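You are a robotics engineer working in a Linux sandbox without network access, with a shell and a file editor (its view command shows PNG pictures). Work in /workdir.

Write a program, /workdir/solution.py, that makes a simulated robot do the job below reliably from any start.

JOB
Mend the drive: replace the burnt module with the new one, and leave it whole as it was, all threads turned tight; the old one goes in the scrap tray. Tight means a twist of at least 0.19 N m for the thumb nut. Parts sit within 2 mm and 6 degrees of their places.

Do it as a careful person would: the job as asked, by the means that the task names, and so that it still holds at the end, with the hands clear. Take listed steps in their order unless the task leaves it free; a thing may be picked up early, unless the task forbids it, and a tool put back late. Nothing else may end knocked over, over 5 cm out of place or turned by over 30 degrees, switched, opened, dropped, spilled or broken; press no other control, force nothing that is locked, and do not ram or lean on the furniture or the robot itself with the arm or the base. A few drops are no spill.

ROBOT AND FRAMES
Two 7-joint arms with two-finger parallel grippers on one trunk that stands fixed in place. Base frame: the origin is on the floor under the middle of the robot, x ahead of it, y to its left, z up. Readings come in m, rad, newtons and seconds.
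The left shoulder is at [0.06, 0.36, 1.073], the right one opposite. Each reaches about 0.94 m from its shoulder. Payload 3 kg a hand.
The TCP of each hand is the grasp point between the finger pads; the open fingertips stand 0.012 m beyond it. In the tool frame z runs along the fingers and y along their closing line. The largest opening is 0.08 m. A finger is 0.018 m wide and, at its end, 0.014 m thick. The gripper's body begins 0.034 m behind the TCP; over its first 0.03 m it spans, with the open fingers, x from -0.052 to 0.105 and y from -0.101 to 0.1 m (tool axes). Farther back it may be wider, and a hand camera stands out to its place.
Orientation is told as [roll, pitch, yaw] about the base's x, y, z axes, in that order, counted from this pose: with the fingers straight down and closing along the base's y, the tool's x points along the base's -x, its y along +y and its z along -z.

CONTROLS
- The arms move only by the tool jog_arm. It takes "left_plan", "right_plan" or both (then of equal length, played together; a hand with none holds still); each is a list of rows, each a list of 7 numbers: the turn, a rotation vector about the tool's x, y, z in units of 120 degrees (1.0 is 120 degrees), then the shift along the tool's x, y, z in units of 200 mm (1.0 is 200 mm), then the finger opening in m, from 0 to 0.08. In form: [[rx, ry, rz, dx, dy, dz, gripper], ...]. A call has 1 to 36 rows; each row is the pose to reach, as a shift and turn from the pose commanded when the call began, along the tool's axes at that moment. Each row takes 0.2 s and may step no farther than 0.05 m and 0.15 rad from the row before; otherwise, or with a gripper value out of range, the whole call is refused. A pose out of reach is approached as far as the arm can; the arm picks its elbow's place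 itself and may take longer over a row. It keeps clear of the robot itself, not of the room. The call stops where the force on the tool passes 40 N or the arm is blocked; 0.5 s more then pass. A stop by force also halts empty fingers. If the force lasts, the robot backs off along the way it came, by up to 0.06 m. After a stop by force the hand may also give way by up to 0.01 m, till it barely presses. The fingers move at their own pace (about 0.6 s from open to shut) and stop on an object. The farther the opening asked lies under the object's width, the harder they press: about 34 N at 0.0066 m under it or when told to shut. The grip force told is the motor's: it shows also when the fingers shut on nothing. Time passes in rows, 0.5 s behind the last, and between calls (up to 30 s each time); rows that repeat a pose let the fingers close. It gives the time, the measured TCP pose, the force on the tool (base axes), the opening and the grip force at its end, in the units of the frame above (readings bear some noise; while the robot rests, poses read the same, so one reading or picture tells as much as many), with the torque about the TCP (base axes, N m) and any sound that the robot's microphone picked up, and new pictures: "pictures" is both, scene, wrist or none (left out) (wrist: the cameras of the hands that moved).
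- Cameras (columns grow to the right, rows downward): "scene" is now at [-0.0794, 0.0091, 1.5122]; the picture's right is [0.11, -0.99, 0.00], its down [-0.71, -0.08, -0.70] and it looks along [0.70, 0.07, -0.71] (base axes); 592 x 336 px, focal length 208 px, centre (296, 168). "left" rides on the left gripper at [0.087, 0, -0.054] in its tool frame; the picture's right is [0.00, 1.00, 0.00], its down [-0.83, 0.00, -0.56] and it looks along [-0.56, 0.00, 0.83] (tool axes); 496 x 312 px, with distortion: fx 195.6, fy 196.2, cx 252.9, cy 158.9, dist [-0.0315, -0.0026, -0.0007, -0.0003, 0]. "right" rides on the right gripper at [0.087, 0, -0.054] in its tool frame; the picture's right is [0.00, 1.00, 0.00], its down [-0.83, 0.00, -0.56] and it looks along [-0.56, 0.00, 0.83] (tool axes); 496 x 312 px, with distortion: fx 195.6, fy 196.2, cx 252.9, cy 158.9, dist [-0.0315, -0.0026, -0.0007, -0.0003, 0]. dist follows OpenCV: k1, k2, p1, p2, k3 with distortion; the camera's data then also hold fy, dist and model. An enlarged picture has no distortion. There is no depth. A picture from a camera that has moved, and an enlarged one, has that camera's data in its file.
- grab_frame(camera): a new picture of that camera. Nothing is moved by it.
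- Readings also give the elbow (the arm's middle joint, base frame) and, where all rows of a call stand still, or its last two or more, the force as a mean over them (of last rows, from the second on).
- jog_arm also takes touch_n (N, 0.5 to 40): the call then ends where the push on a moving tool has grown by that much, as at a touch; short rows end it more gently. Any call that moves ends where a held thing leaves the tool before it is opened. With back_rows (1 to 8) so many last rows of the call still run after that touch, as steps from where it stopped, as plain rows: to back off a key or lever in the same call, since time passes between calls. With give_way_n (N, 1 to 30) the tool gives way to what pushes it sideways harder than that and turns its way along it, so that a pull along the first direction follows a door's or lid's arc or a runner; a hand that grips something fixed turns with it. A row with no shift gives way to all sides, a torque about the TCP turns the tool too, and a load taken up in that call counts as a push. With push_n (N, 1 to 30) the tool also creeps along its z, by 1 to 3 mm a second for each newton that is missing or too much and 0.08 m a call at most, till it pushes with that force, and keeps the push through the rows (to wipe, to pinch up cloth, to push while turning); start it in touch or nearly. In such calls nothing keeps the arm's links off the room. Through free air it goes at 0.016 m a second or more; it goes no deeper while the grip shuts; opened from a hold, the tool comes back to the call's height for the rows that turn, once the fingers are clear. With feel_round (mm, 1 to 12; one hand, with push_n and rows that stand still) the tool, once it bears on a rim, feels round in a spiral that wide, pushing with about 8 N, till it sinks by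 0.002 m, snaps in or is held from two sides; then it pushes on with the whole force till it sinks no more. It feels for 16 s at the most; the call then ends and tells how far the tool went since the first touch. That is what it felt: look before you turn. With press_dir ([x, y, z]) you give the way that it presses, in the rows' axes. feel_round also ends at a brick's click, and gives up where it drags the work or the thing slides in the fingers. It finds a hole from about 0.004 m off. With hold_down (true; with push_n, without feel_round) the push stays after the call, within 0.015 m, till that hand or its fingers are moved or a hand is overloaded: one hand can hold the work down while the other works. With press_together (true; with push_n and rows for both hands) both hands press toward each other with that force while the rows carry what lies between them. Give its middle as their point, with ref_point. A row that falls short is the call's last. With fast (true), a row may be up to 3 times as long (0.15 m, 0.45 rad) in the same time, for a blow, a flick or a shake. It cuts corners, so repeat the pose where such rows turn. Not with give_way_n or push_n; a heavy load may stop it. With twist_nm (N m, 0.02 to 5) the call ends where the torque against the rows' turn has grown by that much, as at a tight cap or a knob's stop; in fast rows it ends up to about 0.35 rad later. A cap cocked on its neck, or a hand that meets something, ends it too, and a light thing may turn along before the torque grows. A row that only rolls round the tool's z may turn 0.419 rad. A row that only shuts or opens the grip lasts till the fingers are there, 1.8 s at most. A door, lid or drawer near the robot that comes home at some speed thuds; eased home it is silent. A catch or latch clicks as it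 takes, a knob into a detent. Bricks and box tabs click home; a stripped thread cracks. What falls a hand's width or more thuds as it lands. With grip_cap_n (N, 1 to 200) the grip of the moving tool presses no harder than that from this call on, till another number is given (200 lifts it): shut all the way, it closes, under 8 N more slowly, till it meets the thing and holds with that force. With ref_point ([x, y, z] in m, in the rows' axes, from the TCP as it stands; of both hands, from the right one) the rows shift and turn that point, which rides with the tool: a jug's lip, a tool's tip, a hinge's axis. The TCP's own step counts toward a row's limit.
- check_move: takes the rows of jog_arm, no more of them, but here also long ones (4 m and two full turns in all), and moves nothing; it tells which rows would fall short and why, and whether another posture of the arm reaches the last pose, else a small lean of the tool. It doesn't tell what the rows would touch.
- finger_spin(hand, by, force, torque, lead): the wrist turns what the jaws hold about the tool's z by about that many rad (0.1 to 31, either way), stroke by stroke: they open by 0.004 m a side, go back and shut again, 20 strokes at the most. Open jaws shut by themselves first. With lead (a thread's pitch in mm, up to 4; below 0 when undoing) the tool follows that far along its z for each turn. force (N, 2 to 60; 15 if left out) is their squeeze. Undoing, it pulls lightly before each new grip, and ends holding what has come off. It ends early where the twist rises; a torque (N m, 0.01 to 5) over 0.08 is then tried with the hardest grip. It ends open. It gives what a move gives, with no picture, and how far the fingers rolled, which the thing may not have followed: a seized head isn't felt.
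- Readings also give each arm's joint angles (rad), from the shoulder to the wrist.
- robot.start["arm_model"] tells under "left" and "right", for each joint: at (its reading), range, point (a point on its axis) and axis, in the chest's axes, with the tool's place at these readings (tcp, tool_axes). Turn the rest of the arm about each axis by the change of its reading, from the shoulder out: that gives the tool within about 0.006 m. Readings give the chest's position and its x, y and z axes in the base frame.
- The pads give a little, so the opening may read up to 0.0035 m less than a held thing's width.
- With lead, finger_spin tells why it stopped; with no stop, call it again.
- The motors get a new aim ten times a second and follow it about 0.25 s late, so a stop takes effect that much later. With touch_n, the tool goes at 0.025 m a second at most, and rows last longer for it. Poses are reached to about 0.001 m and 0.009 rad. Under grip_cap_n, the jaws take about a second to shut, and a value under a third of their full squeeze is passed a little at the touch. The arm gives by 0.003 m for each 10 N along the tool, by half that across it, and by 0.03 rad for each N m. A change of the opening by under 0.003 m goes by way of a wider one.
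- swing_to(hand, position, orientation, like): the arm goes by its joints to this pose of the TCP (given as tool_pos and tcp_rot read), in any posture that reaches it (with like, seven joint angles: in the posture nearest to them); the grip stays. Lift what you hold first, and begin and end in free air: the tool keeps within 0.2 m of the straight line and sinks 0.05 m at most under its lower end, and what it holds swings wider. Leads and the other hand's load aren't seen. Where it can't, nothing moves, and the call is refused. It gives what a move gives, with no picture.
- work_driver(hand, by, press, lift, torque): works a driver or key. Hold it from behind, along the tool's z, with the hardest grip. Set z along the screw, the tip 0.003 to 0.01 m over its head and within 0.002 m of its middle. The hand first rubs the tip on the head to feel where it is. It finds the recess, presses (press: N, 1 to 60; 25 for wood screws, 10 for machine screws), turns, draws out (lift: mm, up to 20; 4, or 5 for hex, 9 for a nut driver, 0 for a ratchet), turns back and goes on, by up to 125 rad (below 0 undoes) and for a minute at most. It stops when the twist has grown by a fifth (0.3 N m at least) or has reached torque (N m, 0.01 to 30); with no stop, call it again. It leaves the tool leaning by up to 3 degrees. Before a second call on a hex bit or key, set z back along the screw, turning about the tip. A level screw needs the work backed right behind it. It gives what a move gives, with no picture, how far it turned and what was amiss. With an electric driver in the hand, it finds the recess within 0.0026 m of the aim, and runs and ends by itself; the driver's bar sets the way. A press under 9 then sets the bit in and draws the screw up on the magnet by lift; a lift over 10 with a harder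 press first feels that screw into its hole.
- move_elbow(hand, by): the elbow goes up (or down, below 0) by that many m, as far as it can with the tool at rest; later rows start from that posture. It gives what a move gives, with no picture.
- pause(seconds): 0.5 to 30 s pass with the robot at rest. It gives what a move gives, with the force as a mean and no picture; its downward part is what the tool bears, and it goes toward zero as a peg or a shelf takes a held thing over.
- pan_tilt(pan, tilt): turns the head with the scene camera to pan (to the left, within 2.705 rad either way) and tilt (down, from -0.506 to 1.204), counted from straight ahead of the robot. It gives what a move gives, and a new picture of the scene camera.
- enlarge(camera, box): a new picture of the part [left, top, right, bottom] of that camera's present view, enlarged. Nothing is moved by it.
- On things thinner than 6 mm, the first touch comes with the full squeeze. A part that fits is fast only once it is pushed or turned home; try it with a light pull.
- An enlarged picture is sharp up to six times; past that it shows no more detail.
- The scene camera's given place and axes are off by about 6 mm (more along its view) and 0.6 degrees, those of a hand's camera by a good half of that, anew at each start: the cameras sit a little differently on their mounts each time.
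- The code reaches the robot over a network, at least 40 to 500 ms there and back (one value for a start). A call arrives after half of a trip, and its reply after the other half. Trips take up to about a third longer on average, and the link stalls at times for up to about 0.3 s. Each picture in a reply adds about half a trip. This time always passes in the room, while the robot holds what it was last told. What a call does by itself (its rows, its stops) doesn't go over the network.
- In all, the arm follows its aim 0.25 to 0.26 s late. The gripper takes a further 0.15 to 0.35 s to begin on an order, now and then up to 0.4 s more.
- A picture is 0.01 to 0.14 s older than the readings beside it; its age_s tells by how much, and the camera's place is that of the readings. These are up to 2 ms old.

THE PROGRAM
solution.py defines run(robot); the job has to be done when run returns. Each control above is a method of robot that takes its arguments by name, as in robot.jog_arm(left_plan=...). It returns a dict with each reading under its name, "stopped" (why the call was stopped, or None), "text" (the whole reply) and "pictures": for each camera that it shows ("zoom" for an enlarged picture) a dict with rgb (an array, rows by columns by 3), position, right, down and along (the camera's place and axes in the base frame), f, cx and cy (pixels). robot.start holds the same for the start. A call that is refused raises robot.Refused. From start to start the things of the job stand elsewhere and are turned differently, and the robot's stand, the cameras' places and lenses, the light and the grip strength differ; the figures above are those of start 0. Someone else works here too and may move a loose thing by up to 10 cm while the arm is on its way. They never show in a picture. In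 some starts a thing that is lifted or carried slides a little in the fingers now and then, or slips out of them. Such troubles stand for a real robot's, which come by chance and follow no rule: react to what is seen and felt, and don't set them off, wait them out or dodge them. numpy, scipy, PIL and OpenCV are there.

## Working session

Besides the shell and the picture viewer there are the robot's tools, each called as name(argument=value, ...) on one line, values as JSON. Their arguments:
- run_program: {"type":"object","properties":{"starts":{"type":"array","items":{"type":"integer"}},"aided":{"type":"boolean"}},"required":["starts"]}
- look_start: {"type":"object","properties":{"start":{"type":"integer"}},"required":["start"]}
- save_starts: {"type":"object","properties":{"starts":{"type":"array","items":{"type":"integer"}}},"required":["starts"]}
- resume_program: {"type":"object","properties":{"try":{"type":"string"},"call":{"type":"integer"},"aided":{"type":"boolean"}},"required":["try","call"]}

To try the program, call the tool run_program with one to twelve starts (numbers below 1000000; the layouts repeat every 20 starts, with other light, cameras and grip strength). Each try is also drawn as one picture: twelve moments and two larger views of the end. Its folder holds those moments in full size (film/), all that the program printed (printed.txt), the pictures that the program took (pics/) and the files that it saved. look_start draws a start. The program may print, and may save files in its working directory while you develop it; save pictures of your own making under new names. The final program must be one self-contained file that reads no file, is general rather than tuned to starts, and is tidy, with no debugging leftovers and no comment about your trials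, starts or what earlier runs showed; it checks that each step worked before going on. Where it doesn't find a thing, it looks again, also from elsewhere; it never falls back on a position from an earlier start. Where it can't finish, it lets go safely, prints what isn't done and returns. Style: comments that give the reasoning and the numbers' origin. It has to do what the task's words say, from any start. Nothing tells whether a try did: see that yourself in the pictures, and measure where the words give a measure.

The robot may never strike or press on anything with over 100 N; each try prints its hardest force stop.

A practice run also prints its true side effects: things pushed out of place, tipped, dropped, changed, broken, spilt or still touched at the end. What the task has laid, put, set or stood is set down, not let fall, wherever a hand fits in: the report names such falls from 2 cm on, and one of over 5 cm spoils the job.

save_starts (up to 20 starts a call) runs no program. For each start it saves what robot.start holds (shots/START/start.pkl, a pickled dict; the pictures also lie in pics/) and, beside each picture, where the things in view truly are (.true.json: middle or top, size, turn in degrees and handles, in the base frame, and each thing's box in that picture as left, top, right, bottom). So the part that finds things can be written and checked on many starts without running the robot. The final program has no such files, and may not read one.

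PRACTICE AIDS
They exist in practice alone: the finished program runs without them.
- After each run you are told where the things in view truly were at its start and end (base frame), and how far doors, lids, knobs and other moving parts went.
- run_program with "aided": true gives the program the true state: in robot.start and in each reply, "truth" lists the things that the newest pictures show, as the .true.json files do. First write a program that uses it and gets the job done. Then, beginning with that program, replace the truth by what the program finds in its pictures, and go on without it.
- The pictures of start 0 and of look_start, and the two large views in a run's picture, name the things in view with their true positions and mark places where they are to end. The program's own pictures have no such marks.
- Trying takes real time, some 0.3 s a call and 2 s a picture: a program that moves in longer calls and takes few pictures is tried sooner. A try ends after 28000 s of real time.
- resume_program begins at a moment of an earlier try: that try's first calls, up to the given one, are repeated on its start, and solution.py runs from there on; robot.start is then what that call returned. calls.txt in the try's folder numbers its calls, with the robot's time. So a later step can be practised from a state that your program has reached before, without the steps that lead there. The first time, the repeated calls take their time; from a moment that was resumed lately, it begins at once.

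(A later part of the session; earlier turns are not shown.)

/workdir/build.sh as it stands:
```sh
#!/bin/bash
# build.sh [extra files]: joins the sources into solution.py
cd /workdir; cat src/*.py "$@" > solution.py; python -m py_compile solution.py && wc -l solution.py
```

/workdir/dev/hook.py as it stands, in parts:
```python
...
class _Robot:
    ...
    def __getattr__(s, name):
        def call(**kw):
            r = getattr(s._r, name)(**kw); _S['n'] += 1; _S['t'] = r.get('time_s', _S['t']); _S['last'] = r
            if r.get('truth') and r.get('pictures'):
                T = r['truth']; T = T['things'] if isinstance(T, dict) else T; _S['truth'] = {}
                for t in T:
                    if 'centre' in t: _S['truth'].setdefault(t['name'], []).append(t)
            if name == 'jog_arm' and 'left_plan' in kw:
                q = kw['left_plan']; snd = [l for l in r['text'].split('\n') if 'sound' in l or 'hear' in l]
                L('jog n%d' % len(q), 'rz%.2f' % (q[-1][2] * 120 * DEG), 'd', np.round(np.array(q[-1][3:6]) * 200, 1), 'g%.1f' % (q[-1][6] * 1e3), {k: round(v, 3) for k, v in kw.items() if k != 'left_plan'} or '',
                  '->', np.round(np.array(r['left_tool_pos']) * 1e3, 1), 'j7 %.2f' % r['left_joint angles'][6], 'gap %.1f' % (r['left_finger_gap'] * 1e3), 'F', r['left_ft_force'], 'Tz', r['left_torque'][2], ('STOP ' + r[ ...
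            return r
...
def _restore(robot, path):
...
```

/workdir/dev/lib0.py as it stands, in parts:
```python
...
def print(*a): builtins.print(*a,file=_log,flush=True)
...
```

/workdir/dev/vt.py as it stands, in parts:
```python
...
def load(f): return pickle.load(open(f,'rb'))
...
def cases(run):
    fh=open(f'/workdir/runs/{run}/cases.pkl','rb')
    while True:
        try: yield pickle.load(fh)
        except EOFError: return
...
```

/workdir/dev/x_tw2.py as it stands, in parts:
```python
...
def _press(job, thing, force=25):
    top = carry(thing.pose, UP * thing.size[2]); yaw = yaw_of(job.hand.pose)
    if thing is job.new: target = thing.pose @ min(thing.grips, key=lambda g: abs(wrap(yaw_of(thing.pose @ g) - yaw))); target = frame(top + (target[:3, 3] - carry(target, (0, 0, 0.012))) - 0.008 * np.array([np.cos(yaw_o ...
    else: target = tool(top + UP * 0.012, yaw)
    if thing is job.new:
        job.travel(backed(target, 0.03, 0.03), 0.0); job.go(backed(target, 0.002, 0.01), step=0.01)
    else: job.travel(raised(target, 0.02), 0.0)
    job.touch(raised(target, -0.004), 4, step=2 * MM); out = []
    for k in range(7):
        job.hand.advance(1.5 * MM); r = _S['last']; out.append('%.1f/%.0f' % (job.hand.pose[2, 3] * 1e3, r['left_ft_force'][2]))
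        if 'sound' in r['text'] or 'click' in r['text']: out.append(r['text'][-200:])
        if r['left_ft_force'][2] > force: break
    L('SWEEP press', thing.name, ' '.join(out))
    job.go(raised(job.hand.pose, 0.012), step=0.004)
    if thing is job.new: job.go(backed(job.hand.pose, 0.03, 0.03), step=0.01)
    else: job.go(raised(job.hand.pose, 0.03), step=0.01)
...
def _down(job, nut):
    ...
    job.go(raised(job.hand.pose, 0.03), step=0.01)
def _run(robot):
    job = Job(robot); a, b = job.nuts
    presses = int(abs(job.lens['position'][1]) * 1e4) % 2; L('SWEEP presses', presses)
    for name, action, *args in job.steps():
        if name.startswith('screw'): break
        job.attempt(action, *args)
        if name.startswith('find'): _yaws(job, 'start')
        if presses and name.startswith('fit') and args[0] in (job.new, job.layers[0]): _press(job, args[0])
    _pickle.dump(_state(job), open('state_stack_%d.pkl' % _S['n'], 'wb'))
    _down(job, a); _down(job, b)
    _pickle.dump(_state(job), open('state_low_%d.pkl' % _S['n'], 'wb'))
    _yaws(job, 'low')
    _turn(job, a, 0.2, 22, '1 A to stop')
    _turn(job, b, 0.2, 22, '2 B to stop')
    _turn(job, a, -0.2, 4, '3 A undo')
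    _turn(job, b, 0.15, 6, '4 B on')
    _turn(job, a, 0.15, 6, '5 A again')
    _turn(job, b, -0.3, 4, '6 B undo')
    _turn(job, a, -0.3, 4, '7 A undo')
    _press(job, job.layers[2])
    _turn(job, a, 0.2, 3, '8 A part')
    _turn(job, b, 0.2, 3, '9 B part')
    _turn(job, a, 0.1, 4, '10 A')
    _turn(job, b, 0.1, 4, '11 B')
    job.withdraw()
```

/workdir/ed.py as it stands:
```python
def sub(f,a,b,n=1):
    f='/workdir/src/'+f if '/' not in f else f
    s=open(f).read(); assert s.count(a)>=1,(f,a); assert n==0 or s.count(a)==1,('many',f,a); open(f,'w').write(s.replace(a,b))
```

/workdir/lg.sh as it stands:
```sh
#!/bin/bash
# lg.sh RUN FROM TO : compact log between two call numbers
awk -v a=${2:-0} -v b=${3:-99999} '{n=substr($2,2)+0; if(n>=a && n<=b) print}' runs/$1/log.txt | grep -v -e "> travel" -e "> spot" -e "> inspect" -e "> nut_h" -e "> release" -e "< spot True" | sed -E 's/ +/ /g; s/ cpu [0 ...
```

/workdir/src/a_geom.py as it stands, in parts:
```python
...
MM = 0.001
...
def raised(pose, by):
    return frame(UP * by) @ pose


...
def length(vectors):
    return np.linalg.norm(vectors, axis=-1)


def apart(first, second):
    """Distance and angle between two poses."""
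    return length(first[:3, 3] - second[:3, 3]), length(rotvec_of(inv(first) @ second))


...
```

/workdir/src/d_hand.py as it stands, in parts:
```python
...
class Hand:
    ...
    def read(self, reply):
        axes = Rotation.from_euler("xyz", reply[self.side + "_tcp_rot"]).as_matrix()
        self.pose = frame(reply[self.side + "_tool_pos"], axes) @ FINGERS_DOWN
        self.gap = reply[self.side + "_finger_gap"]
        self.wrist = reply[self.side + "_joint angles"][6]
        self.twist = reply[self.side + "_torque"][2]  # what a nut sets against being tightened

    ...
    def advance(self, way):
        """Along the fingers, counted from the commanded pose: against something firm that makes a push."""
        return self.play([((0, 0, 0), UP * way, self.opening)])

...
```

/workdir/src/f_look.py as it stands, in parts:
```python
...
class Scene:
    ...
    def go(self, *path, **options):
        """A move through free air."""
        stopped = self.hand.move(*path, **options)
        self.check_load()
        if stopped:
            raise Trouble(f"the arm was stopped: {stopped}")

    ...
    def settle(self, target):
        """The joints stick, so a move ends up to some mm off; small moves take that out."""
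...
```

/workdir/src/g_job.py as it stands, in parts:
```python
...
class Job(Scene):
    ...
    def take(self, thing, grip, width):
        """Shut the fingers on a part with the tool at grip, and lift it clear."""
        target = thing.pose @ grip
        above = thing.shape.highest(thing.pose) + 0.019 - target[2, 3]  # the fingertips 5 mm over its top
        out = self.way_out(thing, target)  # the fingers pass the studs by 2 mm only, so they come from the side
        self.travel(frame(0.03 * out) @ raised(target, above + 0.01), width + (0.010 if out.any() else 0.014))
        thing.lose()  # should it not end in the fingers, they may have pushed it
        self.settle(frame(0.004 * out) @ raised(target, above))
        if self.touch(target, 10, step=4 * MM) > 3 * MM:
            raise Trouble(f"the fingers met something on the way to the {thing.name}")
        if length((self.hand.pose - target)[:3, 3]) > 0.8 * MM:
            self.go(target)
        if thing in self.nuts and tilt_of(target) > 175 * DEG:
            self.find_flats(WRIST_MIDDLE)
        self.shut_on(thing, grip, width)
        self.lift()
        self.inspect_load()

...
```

```bash
cd /workdir; ./lg.sh 030_start2 160 190 | grep -v match | head -40; ./lg.sh 030_start9 194 210 | grep -v match | head -22; ls runs/030_start*/state*; grep -n -B12 -A12 "TROUBLE" runs/030_start9/log.txt | cut -c1-200 | head -40
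```

```text
360.5 #160 jog n4 rz0.00 d [-4.9 0. -16.3] g0.0 {'touch_n': 8} -> [422.6 45.1 783.3] j7 -1.51 gap 38.8 F [-0.3, -0.6, -1.1] Tz -0.01 
360.5 #161 < held True new module tool off grip [1.7 0.1 -1.2] [-0. 0.4 0.1] ERR [-1.6 -0.9 -0.1] y0.2 tilt 0
365.9 #162 jog n20 rz1.52 d [223.3 225.2 -80.9] g0.0 -> [730.8 157.5 796.9] j7 -3.07 gap 38.8 F [-0.2, 0.5, -0.2] Tz -0.01 
365.9 #163 < held True new module tool off grip [0.2 0.3 -0.2] [0. 0. 0.2] ERR [-0. -0.3 0.2] y-0.2 tilt 0
368.0 #164 jog n4 rz0.01 d [-48.6 1.2 20.1] g0.0 -> [683.2 181. 791.6] j7 -3.02 gap 38.8 F [-0.4, 0.3, -0.3] Tz -0.02 
368.0 #164 > line_up
368.0 #165 < held True new module tool off grip [0.9 0.3 -0.6] [-0. 0. 0.3] ERR [-0.5 0.5 -0.2] y-0.4 tilt 0
370.4 #167 jog n1 rz0.00 d [-5.6 0.7 6.7] g0.0 -> [676.1 184.1 786.3] j7 -3.02 gap 38.8 F [-0.8, -0.3, -0.7] Tz -0.03 
371.3 #168 jog n1 rz-0.00 d [0.2 0.5 -0.4] g0.0 -> [676.5 182.6 786.3] j7 -3.02 gap 38.8 F [-0.2, -0.6, -0.6] Tz -0.03 
372.3 #169 jog n1 rz0.00 d [-0.8 -0.6 -0.1] g0.0 -> [676.1 184. 787.2] j7 -3.02 gap 38.8 F [0.2, 0.1, -0.3] Tz -0.01 
374.2 #170 jog n6 rz-0.00 d [2.8 0.4 8.1] g0.0 {'touch_n': 10} -> [676.2 183.5 778.5] j7 -3.02 gap 38.8 F [-2.4, 3.4, 0.8] Tz -0.12 
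375.7 #171 jog n2 rz0.00 d [0.4 0. 1.4] g0.0 {'touch_n': 6} -> [676.2 183.3 778.6] j7 -3.02 gap 38.8 F [-0.9, 0.4, 0.1] Tz -0.04 TOUCH2ged by as much 
377.3 #172 jog n1 rz0.00 d [0. 0. 0.] g49.8 -> [676.4 182.5 778.5] j7 -3.02 gap 49.8 F [0.2, -0.5, -0.1] Tz -0.01 
378.8 #173 jog n4 rz0.00 d [2.1 -0.7 -32.1] g49.8 -> [686.1 177. 808.2] j7 -3.03 gap 49.8 F [-0.5, 0.1, 0.1] Tz 0.02 
380.7 #174 jog n6 rz0.00 d [-50.9 -1.3 -62.5] g80.0 -> [660.2 193. 883.2] j7 -3.02 gap 79.6 F [0.9, 0.4, -0.7] Tz 0.03 
380.7 #174 > check_seated new module
383.6 #176 jog n5 rz-0.00 d [42.6 0.9 67.5] g0.0 -> [697.6 172.5 814.5] j7 -3.04 gap 0.1 F [0.4, 0.3, -0.2] Tz -0.01 
385.2 #177 jog n4 rz0.00 d [-21.3 0.5 26.4] g0.0 -> [672.1 184.9 795.5] j7 -3.02 gap 0.1 F [0.2, -0.7, 0.8] Tz 0.02 
387.6 #178 jog n8 rz0.00 d [2.4 -0.3 13.9] g0.0 {'touch_n': 4} -> [671.9 186.1 786.9] j7 -3.02 gap 0.1 F [0.9, 0.9, 0.6] Tz 0.03 TOUCH8ged by as much 
388.6 #179 jog n1 rz0.00 d [0. 0. 1.5] g0.0 -> [671.8 186. 786.8] j7 -3.02 gap 0.1 F [0.5, 0.2, 2.5] Tz 0.0 
389.5 #180 jog n1 rz0.00 d [0. 0. 1.5] g0.0 -> [671.7 186. 786.7] j7 -3.02 gap 0.1 F [2.6, 1.1, 3.8] Tz -0.01 
390.4 #181 jog n1 rz0.00 d [0. 0. 1.5] g0.0 -> [671.6 186.1 786.5] j7 -3.02 gap 0.1 F [1.2, 0.1, 7.7] Tz -0.04 
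391.3 #182 jog n1 rz0.00 d [0. 0. 1.5] g0.0 -> [671.6 186.1 786.4] j7 -3.02 gap 0.1 F [0.5, 0.5, 9.8] Tz 0.0 
392.2 #183 jog n1 rz0.00 d [0. 0. 1.5] g0.0 -> [671.6 186. 786.3] j7 -3.02 gap 0.1 F [-0.2, -0.2, 13.8] Tz -0.03 
393.2 #184 jog n1 rz0.00 d [0. 0. 1.5] g0.0 -> [671.6 186.1 786.2] j7 -3.02 gap 0.1 F [0.8, -0.1, 15.8] Tz 0.04 
394.2 #185 jog n1 rz0.00 d [0. 0. 1.5] g0.0 -> [671.5 186. 786.2] j7 -3.02 gap 0.1 F [-0.8, -0.6, 17.7] Tz 0.01 
394.2 #185 SWEEP press new module 786.8/2 786.7/4 786.5/8 786.4/10 786.3/14 786.2/16 786.2/18
395.7 #186 jog n4 rz-0.00 d [-3.4 0. -11.5] g0.0 -> [668.8 187.1 788.7] j7 -3.02 gap 0.1 F [-0.1, -0.5, -0.3] Tz 0.0 
395.7 #186 Traceback (most recent call last):
424.1 #194 jog n1 rz0.00 d [0. 0. 0.] g50.0 -> [694. 96.1 777.6] j7 -0.41 gap 50.2 F [0.5, 0.4, -0.3] Tz 0.01 
425.6 #195 jog n4 rz-0.00 d [2.3 0.2 -32.2] g50.0 -> [687.6 108.1 804.1] j7 -0.43 gap 50.2 F [0.7, 0.1, -0.2] Tz -0.02 
427.6 #196 jog n7 rz-0.00 d [-54.9 -0.2 -65.1] g80.0 -> [705.6 77.4 883.2] j7 -0.37 gap 80.2 F [0.3, 0.9, -0.1] Tz -0.02 
427.6 #196 > check_seated new module
430.3 #198 jog n5 rz-0.00 d [45. 0.2 67.8] g0.0 -> [681.8 117.8 813.9] j7 -0.45 gap 0.0 F [-0.5, 0.2, -0.4] Tz 0.0 
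431.7 #199 jog n4 rz0.01 d [-23.2 -0.1 26.3] g0.0 -> [696.9 92. 797.1] j7 -0.41 gap 0.0 F [0.4, 0.3, -0.2] Tz 0.0 
434.0 #200 jog n8 rz0.00 d [2.7 0. 15.5] g0.0 {'touch_n': 4} -> [697.9 90.3 787.1] j7 -0.43 gap 0.0 F [0.8, 0.4, 0.7] Tz 0.02 TOUCH8ged by as much 
434.8 #201 jog n1 rz0.00 d [0. 0. 1.5] g0.0 -> [697.9 90.3 787.1] j7 -0.43 gap 0.0 F [-0.5, 0.0, 1.7] Tz 0.02 
435.6 #202 jog n1 rz0.00 d [0. 0. 1.5] g0.0 -> [697.9 90.3 786.9] j7 -0.43 gap 0.0 F [1.8, 0.6, 5.3] Tz 0.0 
436.5 #203 jog n1 rz0.00 d [0. 0. 1.5] g0.0 -> [697.9 90.2 786.9] j7 -0.43 gap 0.0 F [-2.0, 1.6, 6.9] Tz 0.03 
437.3 #204 jog n1 rz0.00 d [0. 0. 1.5] g0.0 -> [698. 90.2 786.7] j7 -0.43 gap 0.0 F [-3.7, 3.2, 11.1] Tz 0.02 
438.1 #205 jog n1 rz0.00 d [0. 0. 1.5] g0.0 -> [698. 90.2 786.6] j7 -0.43 gap 0.0 F [-3.7, 2.8, 12.2] Tz -0.02 
439.0 #206 jog n1 rz0.00 d [0. 0. 1.5] g0.0 -> [698.4 90.1 786.6] j7 -0.43 gap 0.0 F [-6.0, 5.2, 15.5] Tz 0.05 
439.8 #207 jog n1 rz0.00 d [0. 0. 1.5] g0.0 -> [698.5 90.1 786.6] j7 -0.43 gap 0.0 F [-6.7, 5.3, 19.1] Tz 0.01 
439.8 #207 SWEEP press new module 787.1/2 786.9/5 786.9/7 786.7/11 786.6/12 786.6/16 786.6/19
441.2 #208 jog n4 rz0.00 d [-3.5 0. -11.5] g0.0 -> [699.5 88.1 788.3] j7 -0.43 gap 0.0 F [0.5, 1.1, -0.3] Tz 0.01 
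441.2 #208 Traceback (most recent call last):
runs/030_start1/state_100.pkl
runs/030_start1/state_115.pkl
runs/030_start1/state_12.pkl
runs/030_start1/state_129.pkl
runs/030_start1/state_148.pkl
runs/030_start1/state_170.pkl
runs/030_start1/state_191.pkl
runs/030_start1/state_211.pkl
runs/030_start1/state_230.pkl
runs/030_start1/state_46.pkl
runs/030_start1/state_85.pkl
runs/030_start1/state_stack_230.pkl
runs/030_start2/state_102.pkl
runs/030_start2/state_118.pkl
runs/030_start2/state_12.pkl
runs/030_start2/state_133.pkl
runs/030_start2/state_153.pkl
runs/030_start2/state_175.pkl
runs/030_start2/state_48.pkl
runs/030_start2/state_87.pkl
runs/030_start4/state_103.pkl
runs/030_start4/state_119.pkl
runs/030_start4/state_12.pkl
runs/030_start4/state_135.pkl
runs/030_start4/state_155.pkl
runs/030_start4/state_178.pkl
runs/030_start4/state_199.pkl
runs/030_start4/state_222.pkl
runs/030_start4/state_246.pkl
runs/030_start4/state_51.pkl
runs/030_start4/state_89.pkl
runs/030_start4/state_stack_246.pkl
runs/030_start9/state_105.pkl
runs/030_start9/state_12.pkl
runs/030_start9/state_121.pkl
runs/030_start9/state_137.pkl
runs/030_start9/state_175.pkl
runs/030_start9/state_197.pkl
runs/030_start9/state_50.pkl
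runs/030_start9/state_89.pkl
270- 323.5 #139     > spot burnt module
271- 323.5 #139       match m049_139_burnt_module 0.68 n198 e6.7 (704.2 80.4 760.0 y-149.0 t0.0) ERR [0.2 0.4 0. ] y0.0 tilt 0 cpu 0.2
272- 323.5 #139     < spot True (704.2 80.4 760.0 y-149.0 t0.0) ERR [0.2 0.4 0. ] y0.0 tilt 0
273- 323.5 #139     > take burnt module
274- 323.5 #139       > travel
275- 326.2 #140         jog n5 rz-0.00 d [48.7 -2.2 81.9] g50.0  -> [678.7 122.1 800.9] j7 -0.73 gap 49.6 F [-1.0, -0.1, 0.4] Tz 0.01  
276- 327.4 #141       jog n3 rz-0.00 d [-23.8   0.5  15.4] g50.0  -> [692.  100.5 794.5] j7 -0.69 gap 49.6 F [-0.6, 0.1, -0.6] Tz 0.0  
277- 328.2 #142       jog n1 rz0.00 d [-1.3  0.1  2. ] g50.0  -> [693.   99.1 792.2] j7 -0.70 gap 49.6 F [0.6, -0.4, 0.5] Tz -0.02  
278- 329.1 #143       jog n1 rz-0.00 d [-0.3  0.  -0.7] g50.0  -> [693.3  98.9 793.9] j7 -0.69 gap 49.6 F [-0.8, -0.1, -0.1] Tz 0.04  
279- 330.7 #144       jog n5 rz0.00 d [ 1.  -0.2 16. ] g50.0 {'touch_n': 10} -> [694.8  94.4 778.5] j7 -0.70 gap 49.6 F [0.3, -0.4, 0.0] Tz 0.01  
280- 331.5 #145       jog n1 rz-0.00 d [ 0.9  0.9 -0. ] g50.0  -> [695.5  95.3 777.4] j7 -0.69 gap 49.6 F [-0.3, -0.1, 0.0] Tz -0.02  
281- 333.3 #146       jog n1 rz0.00 d [0. 0. 0.] g0.0  -> [695.1  94.8 777. ] j7 -0.70 gap 46.6 F [-2.1, -0.4, 0.4] Tz -0.02  
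282: 333.3 #146       !! TROUBLE the fingers didn't close on the burnt module
283- 333.3 #146 PRINT Trying again, as the fingers didn't close on the burnt module.
284- 333.3 #146 > recover
285- 334.6 #147   jog n1 rz0.00 d [0. 0. 0.] g56.6  -> [695.6  95.5 777.1] j7 -0.70 gap 56.6 F [-0.2, 0.3, -0.4] Tz -0.01  
286- 336.0 #148   jog n4 rz-0.00 d [ -8.9   0.1 -28.6] g56.6  -> [694.8  95.1 808.7] j7 -0.69 gap 56.6 F [-0.3, -0.3, 0.2] Tz -0.01  
287- 336.0 #148 > scrap burnt module
288- 336.0 #148   > pick burnt module
289- 336.0 #148     > seek burnt module
290- 336.0 #148       > travel
291- 337.9 #149         jog n6 rz-0.06 d [ -27.4   -1.  -129. ] g56.6  -> [683.8 105.2 937.8] j7 -0.49 gap 56.6 F [0.2, -0.4, -0.2] Tz -0.03  
292- 337.9 #150       > spot drive
293- 337.9 #150         match m050_150_drive 0.57 n916 e11.3 (704.5 80.2 740.0 y-149.0 t0.0) ERR [0.5 0.2 0. ] y-0.0 tilt 0 cpu 0.5
294- 337.9 #150       < spot True (704.5 80.2 740.0 y-149.0 t0.0) ERR [0.5 0.2 0. ] y-0.0 tilt 0
```

```bash
cd /workdir; python - <<'E'
from ed import sub
sub('g_job.py','''        if length((self.hand.pose - target)[:3, 3]) > 0.8 * MM:
            self.go(target)
''','''        if apart(self.hand.pose, target)[0] > 0.7 * MM:
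            self.settle(target)
''')
sub('dev/hook.py',"{k: round(v, 3) for k, v in kw.items() if k != 'left_plan'}","{k: np.round(v, 4).tolist() for k, v in kw.items() if k != 'left_plan'}")
sub('dev/x_tw2.py',"    job.go(raised(job.hand.pose, 0.012), step=0.004)\n","    job.hand.advance(-1.5 * MM * (k + 1)); job.go(raised(job.hand.pose, 0.012), step=0.004)\n")
s=open('dev/x_tw2.py').read()
i=s.index('def _run(robot):'); j=s.index("    _down(job, a); _down(job, b)")
s=s[:i]+'''def _run(robot):
    path = min(_STATES, key=lambda k: abs(k - robot.start['time_s'])); job = _restore(robot, _STATES[path]); a, b = job.nuts
'''+s[j:]
s+="\n"
open('dev/x_tw3.py','w').write(s)
E
grep " #230 " runs/030_start1/log.txt | head -2;  grep " #246 " runs/030_start4/log.txt | head -2; sed -n 228,232p runs/030_start1/calls.txt | cut -c1-200
```

```text
 428.4 #230     > spot drive
 428.4 #230       match m071_230_drive 0.68 n1187 e16.4 (649.2 240.9 740.0 y-162.0 t0.0) ERR [ 0.2 -0.1  0. ] y0.0 tilt 0 cpu 0.9
 503.7 #246     > spot drive
 503.7 #246       match m074_246_drive 0.63 n1216 e15.1 (663.3 245.7 740.0 y-128.2 t0.0) ERR [ 0.3 -0.3  0. ] y-0.2 tilt 0 cpu 0.9
228 427.5 s jog_arm
229 428.4 s jog_arm
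230 428.5 s enlarge
231 431.4 s jog_arm
232 431.4 s enlarge
```

```bash
cd /workdir; cat >> dev/x_tw3.py <<'E'
_STATES = {428: '/workdir/runs/030_start1/state_stack_230.pkl', 504: '/workdir/runs/030_start4/state_stack_246.pkl'}
E
./build.sh dev/hook.py dev/x_tw3.py
```

```text
1944 solution.py
```

resume_program(try="030_start1", call=230, aided=true)

```text
start 1: the program ran to its end; ended at 1072 s after 583 calls; force stops 0; side effects: none; picture: runs/031_start1/film.png
truly, at the start (base frame, m): motor drive middle [0.649, 0.241, 0.787], turned -163.0 degrees; new module middle [0.38, 0.078, 0.755], turned -38.0 degrees; drive heat sink middle [0.649, 0.24, 0.786], turned -163.0 degrees; drive fan middle [0.649, 0.24, 0.805], turned -163.0 degrees; finger guard middle [0.649, 0.241, 0.818], turned -163.0 degrees; thumb nut middle [0.683, 0.251, 0.83], turned -163.0 degrees; thumb nut middle [0.615, 0.23, 0.83], turned -163.0 degrees; scrap tray top [0.617, 0.023, 0.744], turned -25.0 degrees; motor drive leaflet middle [0.798, -0.049, 0.873], turned -135.0 degrees; scrap tray middle [0.617, 0.023, 0.752], turned -25.0 degrees; spares plate middle [0.38, 0.078, 0.744], turned -128.0 degrees
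truly, at the end (base frame, m): motor drive middle [0.644, 0.245, 0.787], turned -163.0 degrees; new module middle [0.644, 0.245, 0.767], turned -163.0 degrees; drive heat sink middle [0.645, 0.245, 0.786], turned -163.0 degrees; drive fan middle [0.645, 0.245, 0.806], turned -163.0 degrees; finger guard middle [0.645, 0.244, 0.818], turned -163.0 degrees; thumb nut middle [0.679, 0.255, 0.831], turned -54.0 degrees; thumb nut middle [0.61, 0.234, 0.83], turned -119.0 degrees; burnt module middle [0.619, 0.022, 0.751], turned 155.0 degrees; scrap tray top [0.617, 0.023, 0.744], turned -25.0 degrees; spares plate middle [0.38, 0.078, 0.744], turned -128.0 degrees; scrap tray middle [0.617, 0.023, 0.752], turned -25.0 degrees
```

```bash
cd /workdir; grep -e SWEEP -e TROUBLE runs/031_start1/log.txt | sed -E 's/ +/ /g' | cut -c1-1500
```

```text
 576.1 #85 SWEEP yaws low [([0.681, 0.255, 0.833], -169.0, 0), ([0.612, 0.232, 0.832], 27.0, 0)] drive [([0.646, 0.244, 0.787], -162.0)]
 677.8 #194 SWEEP 1 A to stop first nut 0.20:-0.03/12/23.4 0.40:-0.04/12/23.4 0.60:0.00/12/23.4 0.80:-0.02/13/23.4 1.00:0.00/13/23.4 1.20:0.01/12/23.4 1.40:0.04/14/23.4 1.60:-0.01/12/23.4 1.80:-0.04/12/23.4 2.00:0.02/8/23.4 2.20:-0.03/9/23.4 2.40:-0.01/9/23.4 2.60:-0.02/10/23.4 2.80:-0.01/9/23.4 3.00:0.01/10/23.4 3.20:0.00/9/23.4 3.40:0.00/9/23.4 3.60:0.02/10/23.4 3.80:0.01/10/23.4 4.00:-0.03/11/23.4 4.20:0.00/10/23.4 4.40:0.00/10/23.4 4.60:-0.03/10/23.4 4.80:0.01/10/23.4 5.00:0.01/11/23.4 5.20:-0.04/10/23.4 5.40:-0.07/10/23.4 5.60:0.00/10/23.4 | 5.80:0.02/11/23.1 6.00:-0.01/9/23.1 6.20:-0.01/9/23.1 6.40:0.04/8/23.1 6.60:-0.02/9/23.1 6.80:-0.03/8/23.1 7.00:-0.01/9/23.1 7.20:-0.06/9/23.1 7.40:0.00/9/23.1 7.60:-0.01/9/23.1 7.80:0.00/10/23.1 8.00:0.00/10/23.1 8.20:-0.02/10/23.1 8.40:-0.05/10/23.1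 8.60:-0.02/9/23.1 8.80:-0.03/9/23.1 9.00:-0.01/10/23.1 9.20:-0.03/10/23.1 9.40:0.01/10/23.1 9.60:0.03/10/23.1 9.80:-0.03/10/23.1 10.00:-0.02/9/23.1 10.20:0.00/9/23.1 10.40:-0.03/10/23.1 | 10.60:-0.01/9/23.4 10.80:0.03/9/23.4 11.00:-0.04/9/23.4 11.20:-0.01/10/23.4 11.40:0.03/9/23.4 11.60:-0.01/10/23.4 11.80:0.01/8/23.4 12.00:0.02/9/23.4 12.20:0.03/10/23.4 12.40:0.05/9/23.4 12.60:0.00/9/23.4 12.80:0.05/11/23.4 13.00:0.00/10/23.4 13.20:0.00/11/23.4 13.40:0.07/11/23.4 13.60:0.01/9/23.4 13.80:0.14/11/23.4 14.00:0.19/10/23.4 14.20:0.29/10/23.4 14.40:0.27/10/23.4 14.60:0.33/10/23.4 14.68:0.38/7/23.4 14.76:0.41/7/23.5 14.84:0.46/6/23.5 14.92:0.47/7/23.5 15.00:0.54/7/23.5 | 15.20:0.57/10/23.7 15
 680.6 #197 SWEEP yaws 1 A to stop [([0.68, 0.255, 0.833], -170.0, 0), ([0.611, 0.233, 0.83], -122.0, 0)] drive [([0.646, 0.244, 0.787], -162.0)]
 770.7 #297 SWEEP 2 B to stop second nut 0.20:0.06/8/23.4 0.40:0.08/9/23.4 0.60:0.13/6/23.4 0.80:0.16/9/23.4 1.00:0.15/7/23.4 1.20:0.13/7/23.4 1.40:0.12/7/23.4 1.60:0.14/7/23.4 1.80:0.12/7/23.4 2.00:0.13/7/23.4 2.20:0.25/8/23.4 2.40:0.11/8/23.4 2.60:0.12/7/23.4 2.80:0.18/8/23.4 3.00:0.21/7/23.4 3.20:0.20/7/23.4 3.40:0.20/9/23.4 3.60:0.21/6/23.4 3.80:0.19/8/23.4 4.00:0.23/10/23.4 4.20:0.16/8/23.4 4.40:0.19/9/23.4 4.60:0.28/8/23.4 4.80:0.17/9/23.4 5.00:0.19/10/23.4 5.20:0.22/8/23.4 | 5.40:0.27/8/23.5 5.60:0.24/9/23.5 5.80:0.34/8/23.5 5.88:0.33/9/23.6 5.96:0.22/7/23.6 6.16:0.31/9/23.5 6.24:0.29/8/23.6 6.44:0.24/8/23.6 6.64:0.33/8/23.6 6.72:0.36/8/23.6 6.80:0.26/7/23.6 7.00:0.23/9/23.6 7.20:0.23/8/23.6 7.40:0.31/10/23.6 7.48:0.32/10/23.6 7.56:0.32/8/23.6 7.64:0.29/9/23.6 7.84:0.35/9/23.6 7.92:0.33/8/23.6 8.00:0.26/8/23.6 8.20:0.36/8/23.6 8.28:0.35/9/23.6 8.36:0.27/8/23.6 8.56:0.43/6/23.6 8.64:0.38/7/23.6 8.72:0.37/9/23.6 8.80:0.36/8/23.6 8.88:0.43/9/23.6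 8.96:0.37/7/23.6 9.04:0.35/9/23.6 9.12:0.32/8/23.6 9.20:0.38/10/23.6 9.28:0.46/9/23.6 9.36:0.46/9/23.6 9.44:0.43/9/23.6 9.52:0.43/6/23.6 9.60:0.34/6/23.6 9.68:0.39/7/23.6 9.76:0.44/5/23.6 9.84:0.49/6/23.6 9.92:0.40/7/23.3 | 10.12:0.41/10/23.4 10.20:0.50/10/23.4 10.28:0.48/10/23.4 10.36:0.52/9/23.6 10.44:0.51/10/23.6 10.52:0.55/10/23.6 10.60:0.55/10/23.7 10.68:0.57/9/23.6 10.76:0.44/7/24.5
 773.4 #300 SWEEP yaws 2 B to stop [([0.68, 0.255, 0.831], -55.0, 0), ([0.611, 0.233, 0.83], -121.0, 1)] drive [([0.645, 0.244, 0.787], -162.0)]
 808.5 #333 SWEEP 3 A undo first nut 15.16:-0.26/8/25.3 14.96:0.00/6/24.5 14.76:-0.06/8/23.4 14.56:-0.51/11/24.4 14.36:-0.25/10/25.1 14.16:-0.01/10/24.3 13.96:-0.17/10/23.5 13.76:-0.50/9/24.4 13.56:-0.29/8/25.0 13.36:0.02/7/24.3 13.16:-0.28/9/23.0 12.96:-0.50/8/24.4 12.76:-0.23/7/24.8 12.56:0.04/7/24.4 12.36:-0.36/7/23.4 12.16:-0.46/8/24.5 11.96:-0.20/8/25.2 11.76:0.02/8/24.3 11.56:-0.44/7/23.5 11.36:-0.51/8/24.6
 811.2 #336 SWEEP yaws 3 A undo [([0.68, 0.255, 0.831], -55.0, 0), ([0.611, 0.233, 0.83], -120.0, 1)] drive [([0.645, 0.244, 0.787], -162.0)]
 834.0 #359 SWEEP 4 B on second nut 10.91:-0.10/9/23.3 11.06:0.49/11/23.3 11.12:0.51/11/23.3 11.18:0.56/12/23.3 11.24:0.49/12/23.7 11.30:0.56/10/23.7 11.36:0.56/9/23.7 11.42:0.60/9/23.5 11.48:0.62/9/23.5
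 837.1 #362 SWEEP yaws 4 B on [([0.679, 0.256, 0.831], -80.0, 0), ([0.611, 0.233, 0.83], -120.0, 1)] drive [([0.645, 0.245, 0.787], -162.0)]
 855.3 #377 SWEEP 5 A again first nut 11.51:0.38/12/25.0 11.57:0.22/12/25.1
 858.4 #380 SWEEP yaws 5 A again [([0.679, 0.255, 0.831], -80.0, 0), ([0.61, 0.234, 0.83], -120.0, 1)] drive [([0.645, 0.245, 0.787], -162.0)]
 888.7 #405 SWEEP 6 B undo second nut 11.18:-0.42/9/23.3 10.88:-0.32/10/23.3 10.58:-0.21/12/23.4 10.28:-0.25/10/23.4 9.98:-0.24/10/23.4 9.68:-0.12/10/23.4 9.38:-0.10/9/23.4 9.08:-0.11/9/23.4 8.78:-0.11/9/23.4 8.48:-0.09/9/23.4 8.18:-0.10/10/23.4 7.88:-0.07/9/23.4 7.58:-0.06/7/23.4 7.28:-0.07/9/23.3
 891.5 #408 SWEEP yaws 6 B undo [([0.679, 0.255, 0.831], 155.0, 0), ([0.61, 0.234, 0.83], -120.0, 1)] drive [([0.645, 0.245, 0.787], -162.0)]
 924.6 #437 SWEEP 7 A undo first nut 11.27:-0.35/11/24.8 10.97:0.07/8/24.3 10.67:-0.47/10/23.8 10.37:-0.27/11/25.1 10.07:0.22/9/23.4 9.77:-0.39/9/24.3 9.47:-0.09/8/24.9 9.17:-0.36/7/23.4 8.87:-0.34/6/24.9 8.57:0.02/9/24.3 8.27:-0.54/9/24.0 7.97:-0.20/10/24.6 7.67:0.22/5/23.2 7.37:-0.41/8/24.7
 927.4 #440 SWEEP yaws 7 A undo [([0.679, 0.255, 0.832], 156.0, 0), ([0.61, 0.234, 0.83], -117.0, 1)] drive [([0.644, 0.245, 0.787], -162.0)]
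 937.5 #449 SWEEP press finger guard 834.8/4 834.5/7 834.5/7 834.4/13 834.4/14 834.4/16 834.3/20
 971.4 #487 SWEEP 8 A part first nut 7.57:0.02/13/23.8 7.77:0.50/12/24.1 7.85:0.48/11/24.5 7.93:0.34/12/24.9 8.01:0.28/10/25.0 8.21:-0.06/10/24.3 8.41:0.27/9/23.4 8.61:0.50/10/24.3 8.69:0.36/10/24.7 8.77:0.27/9/25.4 8.97:0.01/10/24.5 9.17:0.09/10/23.3 9.37:0.44/10/24.2 9.45:0.46/11/24.7 9.53:0.36/10/25.1 9.61:0.21/12/24.6 9.81:-0.06/11/24.0 10.01:0.44/11/23.2 10.09:0.57/11/23.8 10.17:0.55/12/24.6 10.25:0.46/13/24.6 10.33:0.36/12/25.0 10.41:0.18/12/25.1
 974.2 #490 SWEEP yaws 8 A part [([0.679, 0.255, 0.832], 157.0, 0), ([0.61, 0.234, 0.83], -118.0, 1)] drive [([0.644, 0.245, 0.787], -162.0)]
1016.0 #532 SWEEP 9 B part second nut 7.48:0.26/8/23.4 7.68:0.26/9/23.4 7.88:0.31/8/23.4 7.96:0.27/8/23.4 8.16:0.28/7/23.5 8.36:0.42/7/23.5 8.44:0.31/7/23.5 8.52:0.33/6/23.5 8.60:0.37/6/23.5 8.68:0.31/7/23.5 8.76:0.28/8/23.5 8.96:0.36/8/23.5 9.04:0.37/7/23.5 9.12:0.34/7/23.5 9.20:0.39/8/23.5 9.28:0.36/7/23.5 9.36:0.41/7/23.5 9.44:0.42/8/23.5 9.52:0.38/7/23.5 9.60:0.36/6/23.5 9.68:0.36/7/23.5 9.76:0.39/8/23.5 9.84:0.43/7/23.5 9.92:0.36/8/23.5 10.00:0.42/9/23.5 10.08:0.42/7/23.5 10.16:0.41/7/23.5 10.24:0.42/9/23.5 10.32:0.49/9/23.5
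1019.5 #535 SWEEP yaws 9 B part [([0.679, 0.255, 0.831], -15.0, 0), ([0.61, 0.234, 0.83], -118.0, 1)] drive [([0.644, 0.245, 0.787], -162.0)]
1036.5 #547 SWEEP 10 A first nut 10.51:0.55/11/23.9
1039.3 #550 SWEEP yaws 10 A [([0.678, 0.255, 0.831], -15.0, 0), ([0.61, 0.234, 0.83], -119.0, 1)] drive [([0.644, 0.245, 0.787], -163.0)]
1067.1 #579 SWEEP 11 B second nut 10.42:0.45/8/23.3 10.46:0.46/10/23.3 10.50:0.47/10/23.3 10.54:0.55/10/23.3 10.58:0.41/8/23.3 10.62:0.43/9/23.3 10.66:0.46/9/23.3 10.70:0.43/8/23.3 10.74:0.50/10/23.3 10.78:0.44/10/23.3 10.82:0.47/7/23.3 10.86:0.48/10/23.4 10.90:0.42/8/23.4 10.94:0.48/5/23.4 10.98:0.51/8/23.4 11.02:0.61/6/23.4
1069.8 #582 SWEEP yaws 11 B [([0.679, 0.255, 0.831], -54.0, 0), ([0.61, 0.234, 0.83], -119.0, 1)] drive [([0.644, 0.245, 0.787], -163.0)]
```

```bash
cd /workdir; cat > /tmp/tn.py <<'E'
import pickle,sys
for run in sys.argv[1:]:
    print(run)
    f=open(f'runs/{run}/cases.pkl','rb'); last={}
    while True:
        try: c=pickle.load(f)
        except EOFError: break
        t=c['truth']
        if not t or 'nut' not in c['name']: continue
        if t['centre'][2]>0.8: print('  ',c['name'],[round(x*1e3) for x in t['centre']],t.get('tilt'),t.get('yaw'), 'fit z %.2f'%(c['fit'][2][2,3]*1e3+7.5))
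E
python /tmp/tn.py 031_start1 | head -30; ./lg.sh 031_start1 8 24 | grep -v match;  ./lg.sh 031_start1 52 66 | grep -v match; grep "SWEEP 1 A" runs/031_start1/log.txt | tail -c 200
```

```text
031_start1
   m003_14_first_nut [615, 229, 858] 0 97.0 fit z 857.98
   m006_20_first_nut [615, 230, 836] 0 -173.0 fit z 835.42
   m008_25_first_nut [614, 230, 835] 0 -83.0 fit z 834.36
   m010_30_first_nut [614, 231, 834] 0 8.0 fit z 833.85
   m012_35_first_nut [613, 230, 833] 0 115.0 fit z 833.38
   m014_40_first_nut [613, 230, 833] 0 -109.0 fit z 832.88
   m016_45_first_nut [613, 231, 832] 0 26.0 fit z 832.26
   m019_58_second_nut [682, 252, 857] 0 101.0 fit z 855.77
   m022_64_second_nut [682, 252, 836] 0 -169.0 fit z 835.55
   m024_69_second_nut [681, 253, 835] 0 -79.0 fit z 834.61
   m026_74_second_nut [681, 254, 834] 0 11.0 fit z 833.81
   m028_79_second_nut [681, 255, 833] 0 100.0 fit z 833.02
   m030_83_second_nut [681, 255, 833] 0 -169.0 fit z 832.48
   m032_87_first_nut [612, 232, 832] 0 27.0 fit z 831.77
   m034_199_second_nut [680, 255, 833] 0 -170.0 fit z 831.94
   m036_303_first_nut [611, 233, 830] 1 -121.0 fit z 830.13
   m038_338_second_nut [680, 255, 831] 0 -55.0 fit z 830.26
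   m040_364_first_nut [611, 233, 830] 1 -120.0 fit z 829.47
   m042_383_second_nut [679, 255, 831] 0 -80.0 fit z 830.23
   m044_411_first_nut [610, 234, 830] 1 -120.0 fit z 829.85
   m046_454_first_nut [610, 234, 830] 1 -117.0 fit z 829.19
   m048_493_second_nut [679, 255, 832] 0 157.0 fit z 830.92
   m050_537_first_nut [610, 234, 830] 1 -118.0 fit z 829.59
   m052_552_second_nut [678, 255, 831] 0 -15.0 fit z 830.31
436.8 #8 jog n1 rz0.00 d [-0.6 -1. 0.2] g38.5 -> [518.9 207.9 756.3] j7 1.45 gap 38.2 F [0.5, -0.4, 0.2] Tz 0.03 
437.9 #9 jog n1 rz0.00 d [0. 0. 0.] g20.5 -> [518.9 208.1 756.2] j7 1.45 gap 23.5 F [0.0, -0.5, 0.4] Tz 0.01 
439.1 #10 jog n1 rz0.00 d [0. 0. 0.] g0.0 -> [518.9 208.1 756.2] j7 1.45 gap 23.4 F [0.0, 0.5, -0.6] Tz -0.03 
439.1 #10 > lift
440.5 #11 jog n4 rz-0.00 d [0. -0.1 -17.] g0.0 {'touch_n': 8} -> [519.6 208.3 772.3] j7 1.43 gap 23.4 F [-0.6, 0.4, -1.5] Tz -0.02 
440.5 #12 < held True first nut tool off grip [0.5 -0.2 -0.3] [-0.1 0.8 0.] ERR [-0.3 0.7 -0.4] y-22.0 tilt 0
443.1 #13 jog n9 rz-0.61 d [-86.5 -45.8 -93.5] g0.0 -> [614.7 228.2 866.3] j7 1.74 gap 23.4 F [-0.3, 0.3, -1.1] Tz 0.02 
443.1 #13 > line_up
443.1 #14 < held True first nut tool off grip [0.3 -0.2 0.] [-0. -1. 0.] ERR [-0.7 -0.6 -0.] y-22.2 tilt 0
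445.4 #16 jog n2 rz-0.00 d [-2. -0.3 13.] g0.0 -> [615.6 230. 853.7] j7 1.75 gap 23.4 F [-0.3, -0.4, -1.4] Tz 0.03 
447.5 #17 jog n7 rz0.00 d [-0.1 0.5 10.2] g0.0 {'touch_n': 5} -> [614.6 230.3 845.] j7 1.75 gap 23.4 F [0.1, -1.3, -0.2] Tz 0.01 TOUCH7ged by as much 
451.4 #18 jog n16 rz4.71 d [0. 0. 0.] g0.0 {'push_n': 4, 'ref_point': [0.0, 0.0, 0.0]} -> [614.7 230.3 844.2] j7 -2.56 gap 23.4 F [-1.7, 0.3, 4.1] Tz -0.01 
455.5 #19 jog n13 rz-4.71 d [-0. -0. -0.] g35.0 {'ref_point': [0.0, 0.0, 0.0]} -> [615.1 230.9 842.6] j7 1.70 gap 35.4 F [-0.2, -0.3, -0.3] Tz 0.05 
455.5 #20 < nut_height 0.0049215667937502205 (614.6 230.7 827.9 y164.4 t0.0) ERR [-0.4 0.7 -0.6] y22.4 tilt 0
457.4 #21 jog n1 rz-0.00 d [0.3 0.2 -1.3] g35.0 -> [614.9 231. 843.4] j7 1.69 gap 35.4 F [0.0, 0.1, -0.5] Tz -0.04 
458.6 #22 jog n1 rz0.00 d [0. 0. 0.] g20.5 -> [614.6 229.9 844.2] j7 1.69 gap 23.6 F [-0.1, 0.2, 0.4] Tz -0.04 
461.6 #23 jog n12 rz4.71 d [0. 0. 0.7] g20.5 {'twist_nm': 0.12} -> [615. 230.3 843.5] j7 -2.56 gap 23.6 F [-0.1, -1.3, -0.4] Tz 0.01 
464.8 #24 jog n11 rz-3.93 d [-0. -0. -0.] g35.0 -> [614.7 229.8 843.4] j7 0.97 gap 34.5 F [-0.9, -0.1, -0.4] Tz 0.0 
513.8 #52 jog n1 rz-0.01 d [0.8 0.3 -0.2] g38.5 -> [770.4 300.9 755.7] j7 0.53 gap 38.2 F [0.3, 0.5, -0.4] Tz 0.01 
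514.8 #53 jog n1 rz0.00 d [0. 0. 0.] g20.5 -> [770.4 300.9 755.5] j7 0.53 gap 23.6 F [-0.1, 0.5, 0.5] Tz 0.0 
515.6 #54 jog n1 rz0.00 d [0. 0. 0.] g0.0 -> [770.4 300.9 755.5] j7 0.53 gap 23.3 F [-0.3, -0.6, 0.6] Tz 0.01 
515.6 #54 > lift
517.0 #55 jog n4 rz-0.00 d [0. 0. -17.] g0.0 {'touch_n': 8} -> [770.8 300.7 773.1] j7 0.53 gap 23.3 F [0.6, 0.5, -0.5] Tz 0.01 
517.0 #56 < held True second nut tool off grip [0.2 -0.2 0.7] [-0. -1.3 -0.] ERR [-0.4 -0.1 0.2] y-22.4 tilt 0
521.2 #57 jog n16 rz-1.46 d [84. -56.8 -91.9] g0.0 -> [681.7 251.5 864.7] j7 2.07 gap 23.3 F [-0.5, 1.2, -0.3] Tz 0.0 
521.2 #57 > line_up
521.2 #58 < held True second nut tool off grip [1.4 -0.2 -0.4] [-0. 1.1 -0.] ERR [-0.4 1.1 -1.2] y22.2 tilt 0
523.4 #60 jog n2 rz-0.00 d [0.6 0.5 10.6] g0.0 -> [680.8 251.4 853.9] j7 2.08 gap 23.3 F [0.8, -0.5, -0.3] Tz -0.01 
525.6 #61 jog n7 rz0.01 d [0.5 -0.2 10.] g0.0 {'touch_n': 5} -> [681.6 251.4 844.4] j7 2.00 gap 23.3 F [-1.1, -1.2, 0.3] Tz 0.04 TOUCH7ged by as much 
529.6 #62 jog n16 rz4.71 d [0. 0. 0.] g0.0 {'push_n': 4, 'ref_point': [-0.0017, 0.0, 0.0]} -> [682. 251.9 843.2] j7 -2.54 gap 23.3 F [-4.9, -0.5, 4.0] Tz 0.05 
533.6 #63 jog n13 rz-4.71 d [-0. -0. -0.] g35.0 {'ref_point': [-0.0017, 0.0, 0.0]} -> [681.6 250.7 842.9] j7 1.87 gap 35.2 F [-0.5, 0.2, 0.8] Tz -0.02 
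533.6 #64 < nut_height 0.005052600082474545 (681.2 252.2 828.1 y167.8 t0.0) ERR [-0.8 0.2 -0.4] y21.8 tilt 0
535.6 #65 jog n1 rz-0.00 d [-1.7 0.5 -1.] g35.0 -> [681.2 252.7 843.6] j7 1.85 gap 35.2 F [0.7, 0.0, 0.4] Tz 0.0 
537.3 #66 jog n1 rz0.00 d [0. 0. 0.] g20.5 -> [681.6 252.8 843.6] j7 1.85 gap 23.6 F [0.5, 0.4, -0.3] Tz 0.0 
:0.29/10/23.4 14.40:0.27/10/23.4 14.60:0.33/10/23.4 14.68:0.38/7/23.4 14.76:0.41/7/23.5 14.84:0.46/6/23.5 14.92:0.47/7/23.5 15.00:0.54/7/23.5 | 15.20:0.57/10/23.7 15.28:0.60/10/23.8 15.36:0.44/7/24.4
```

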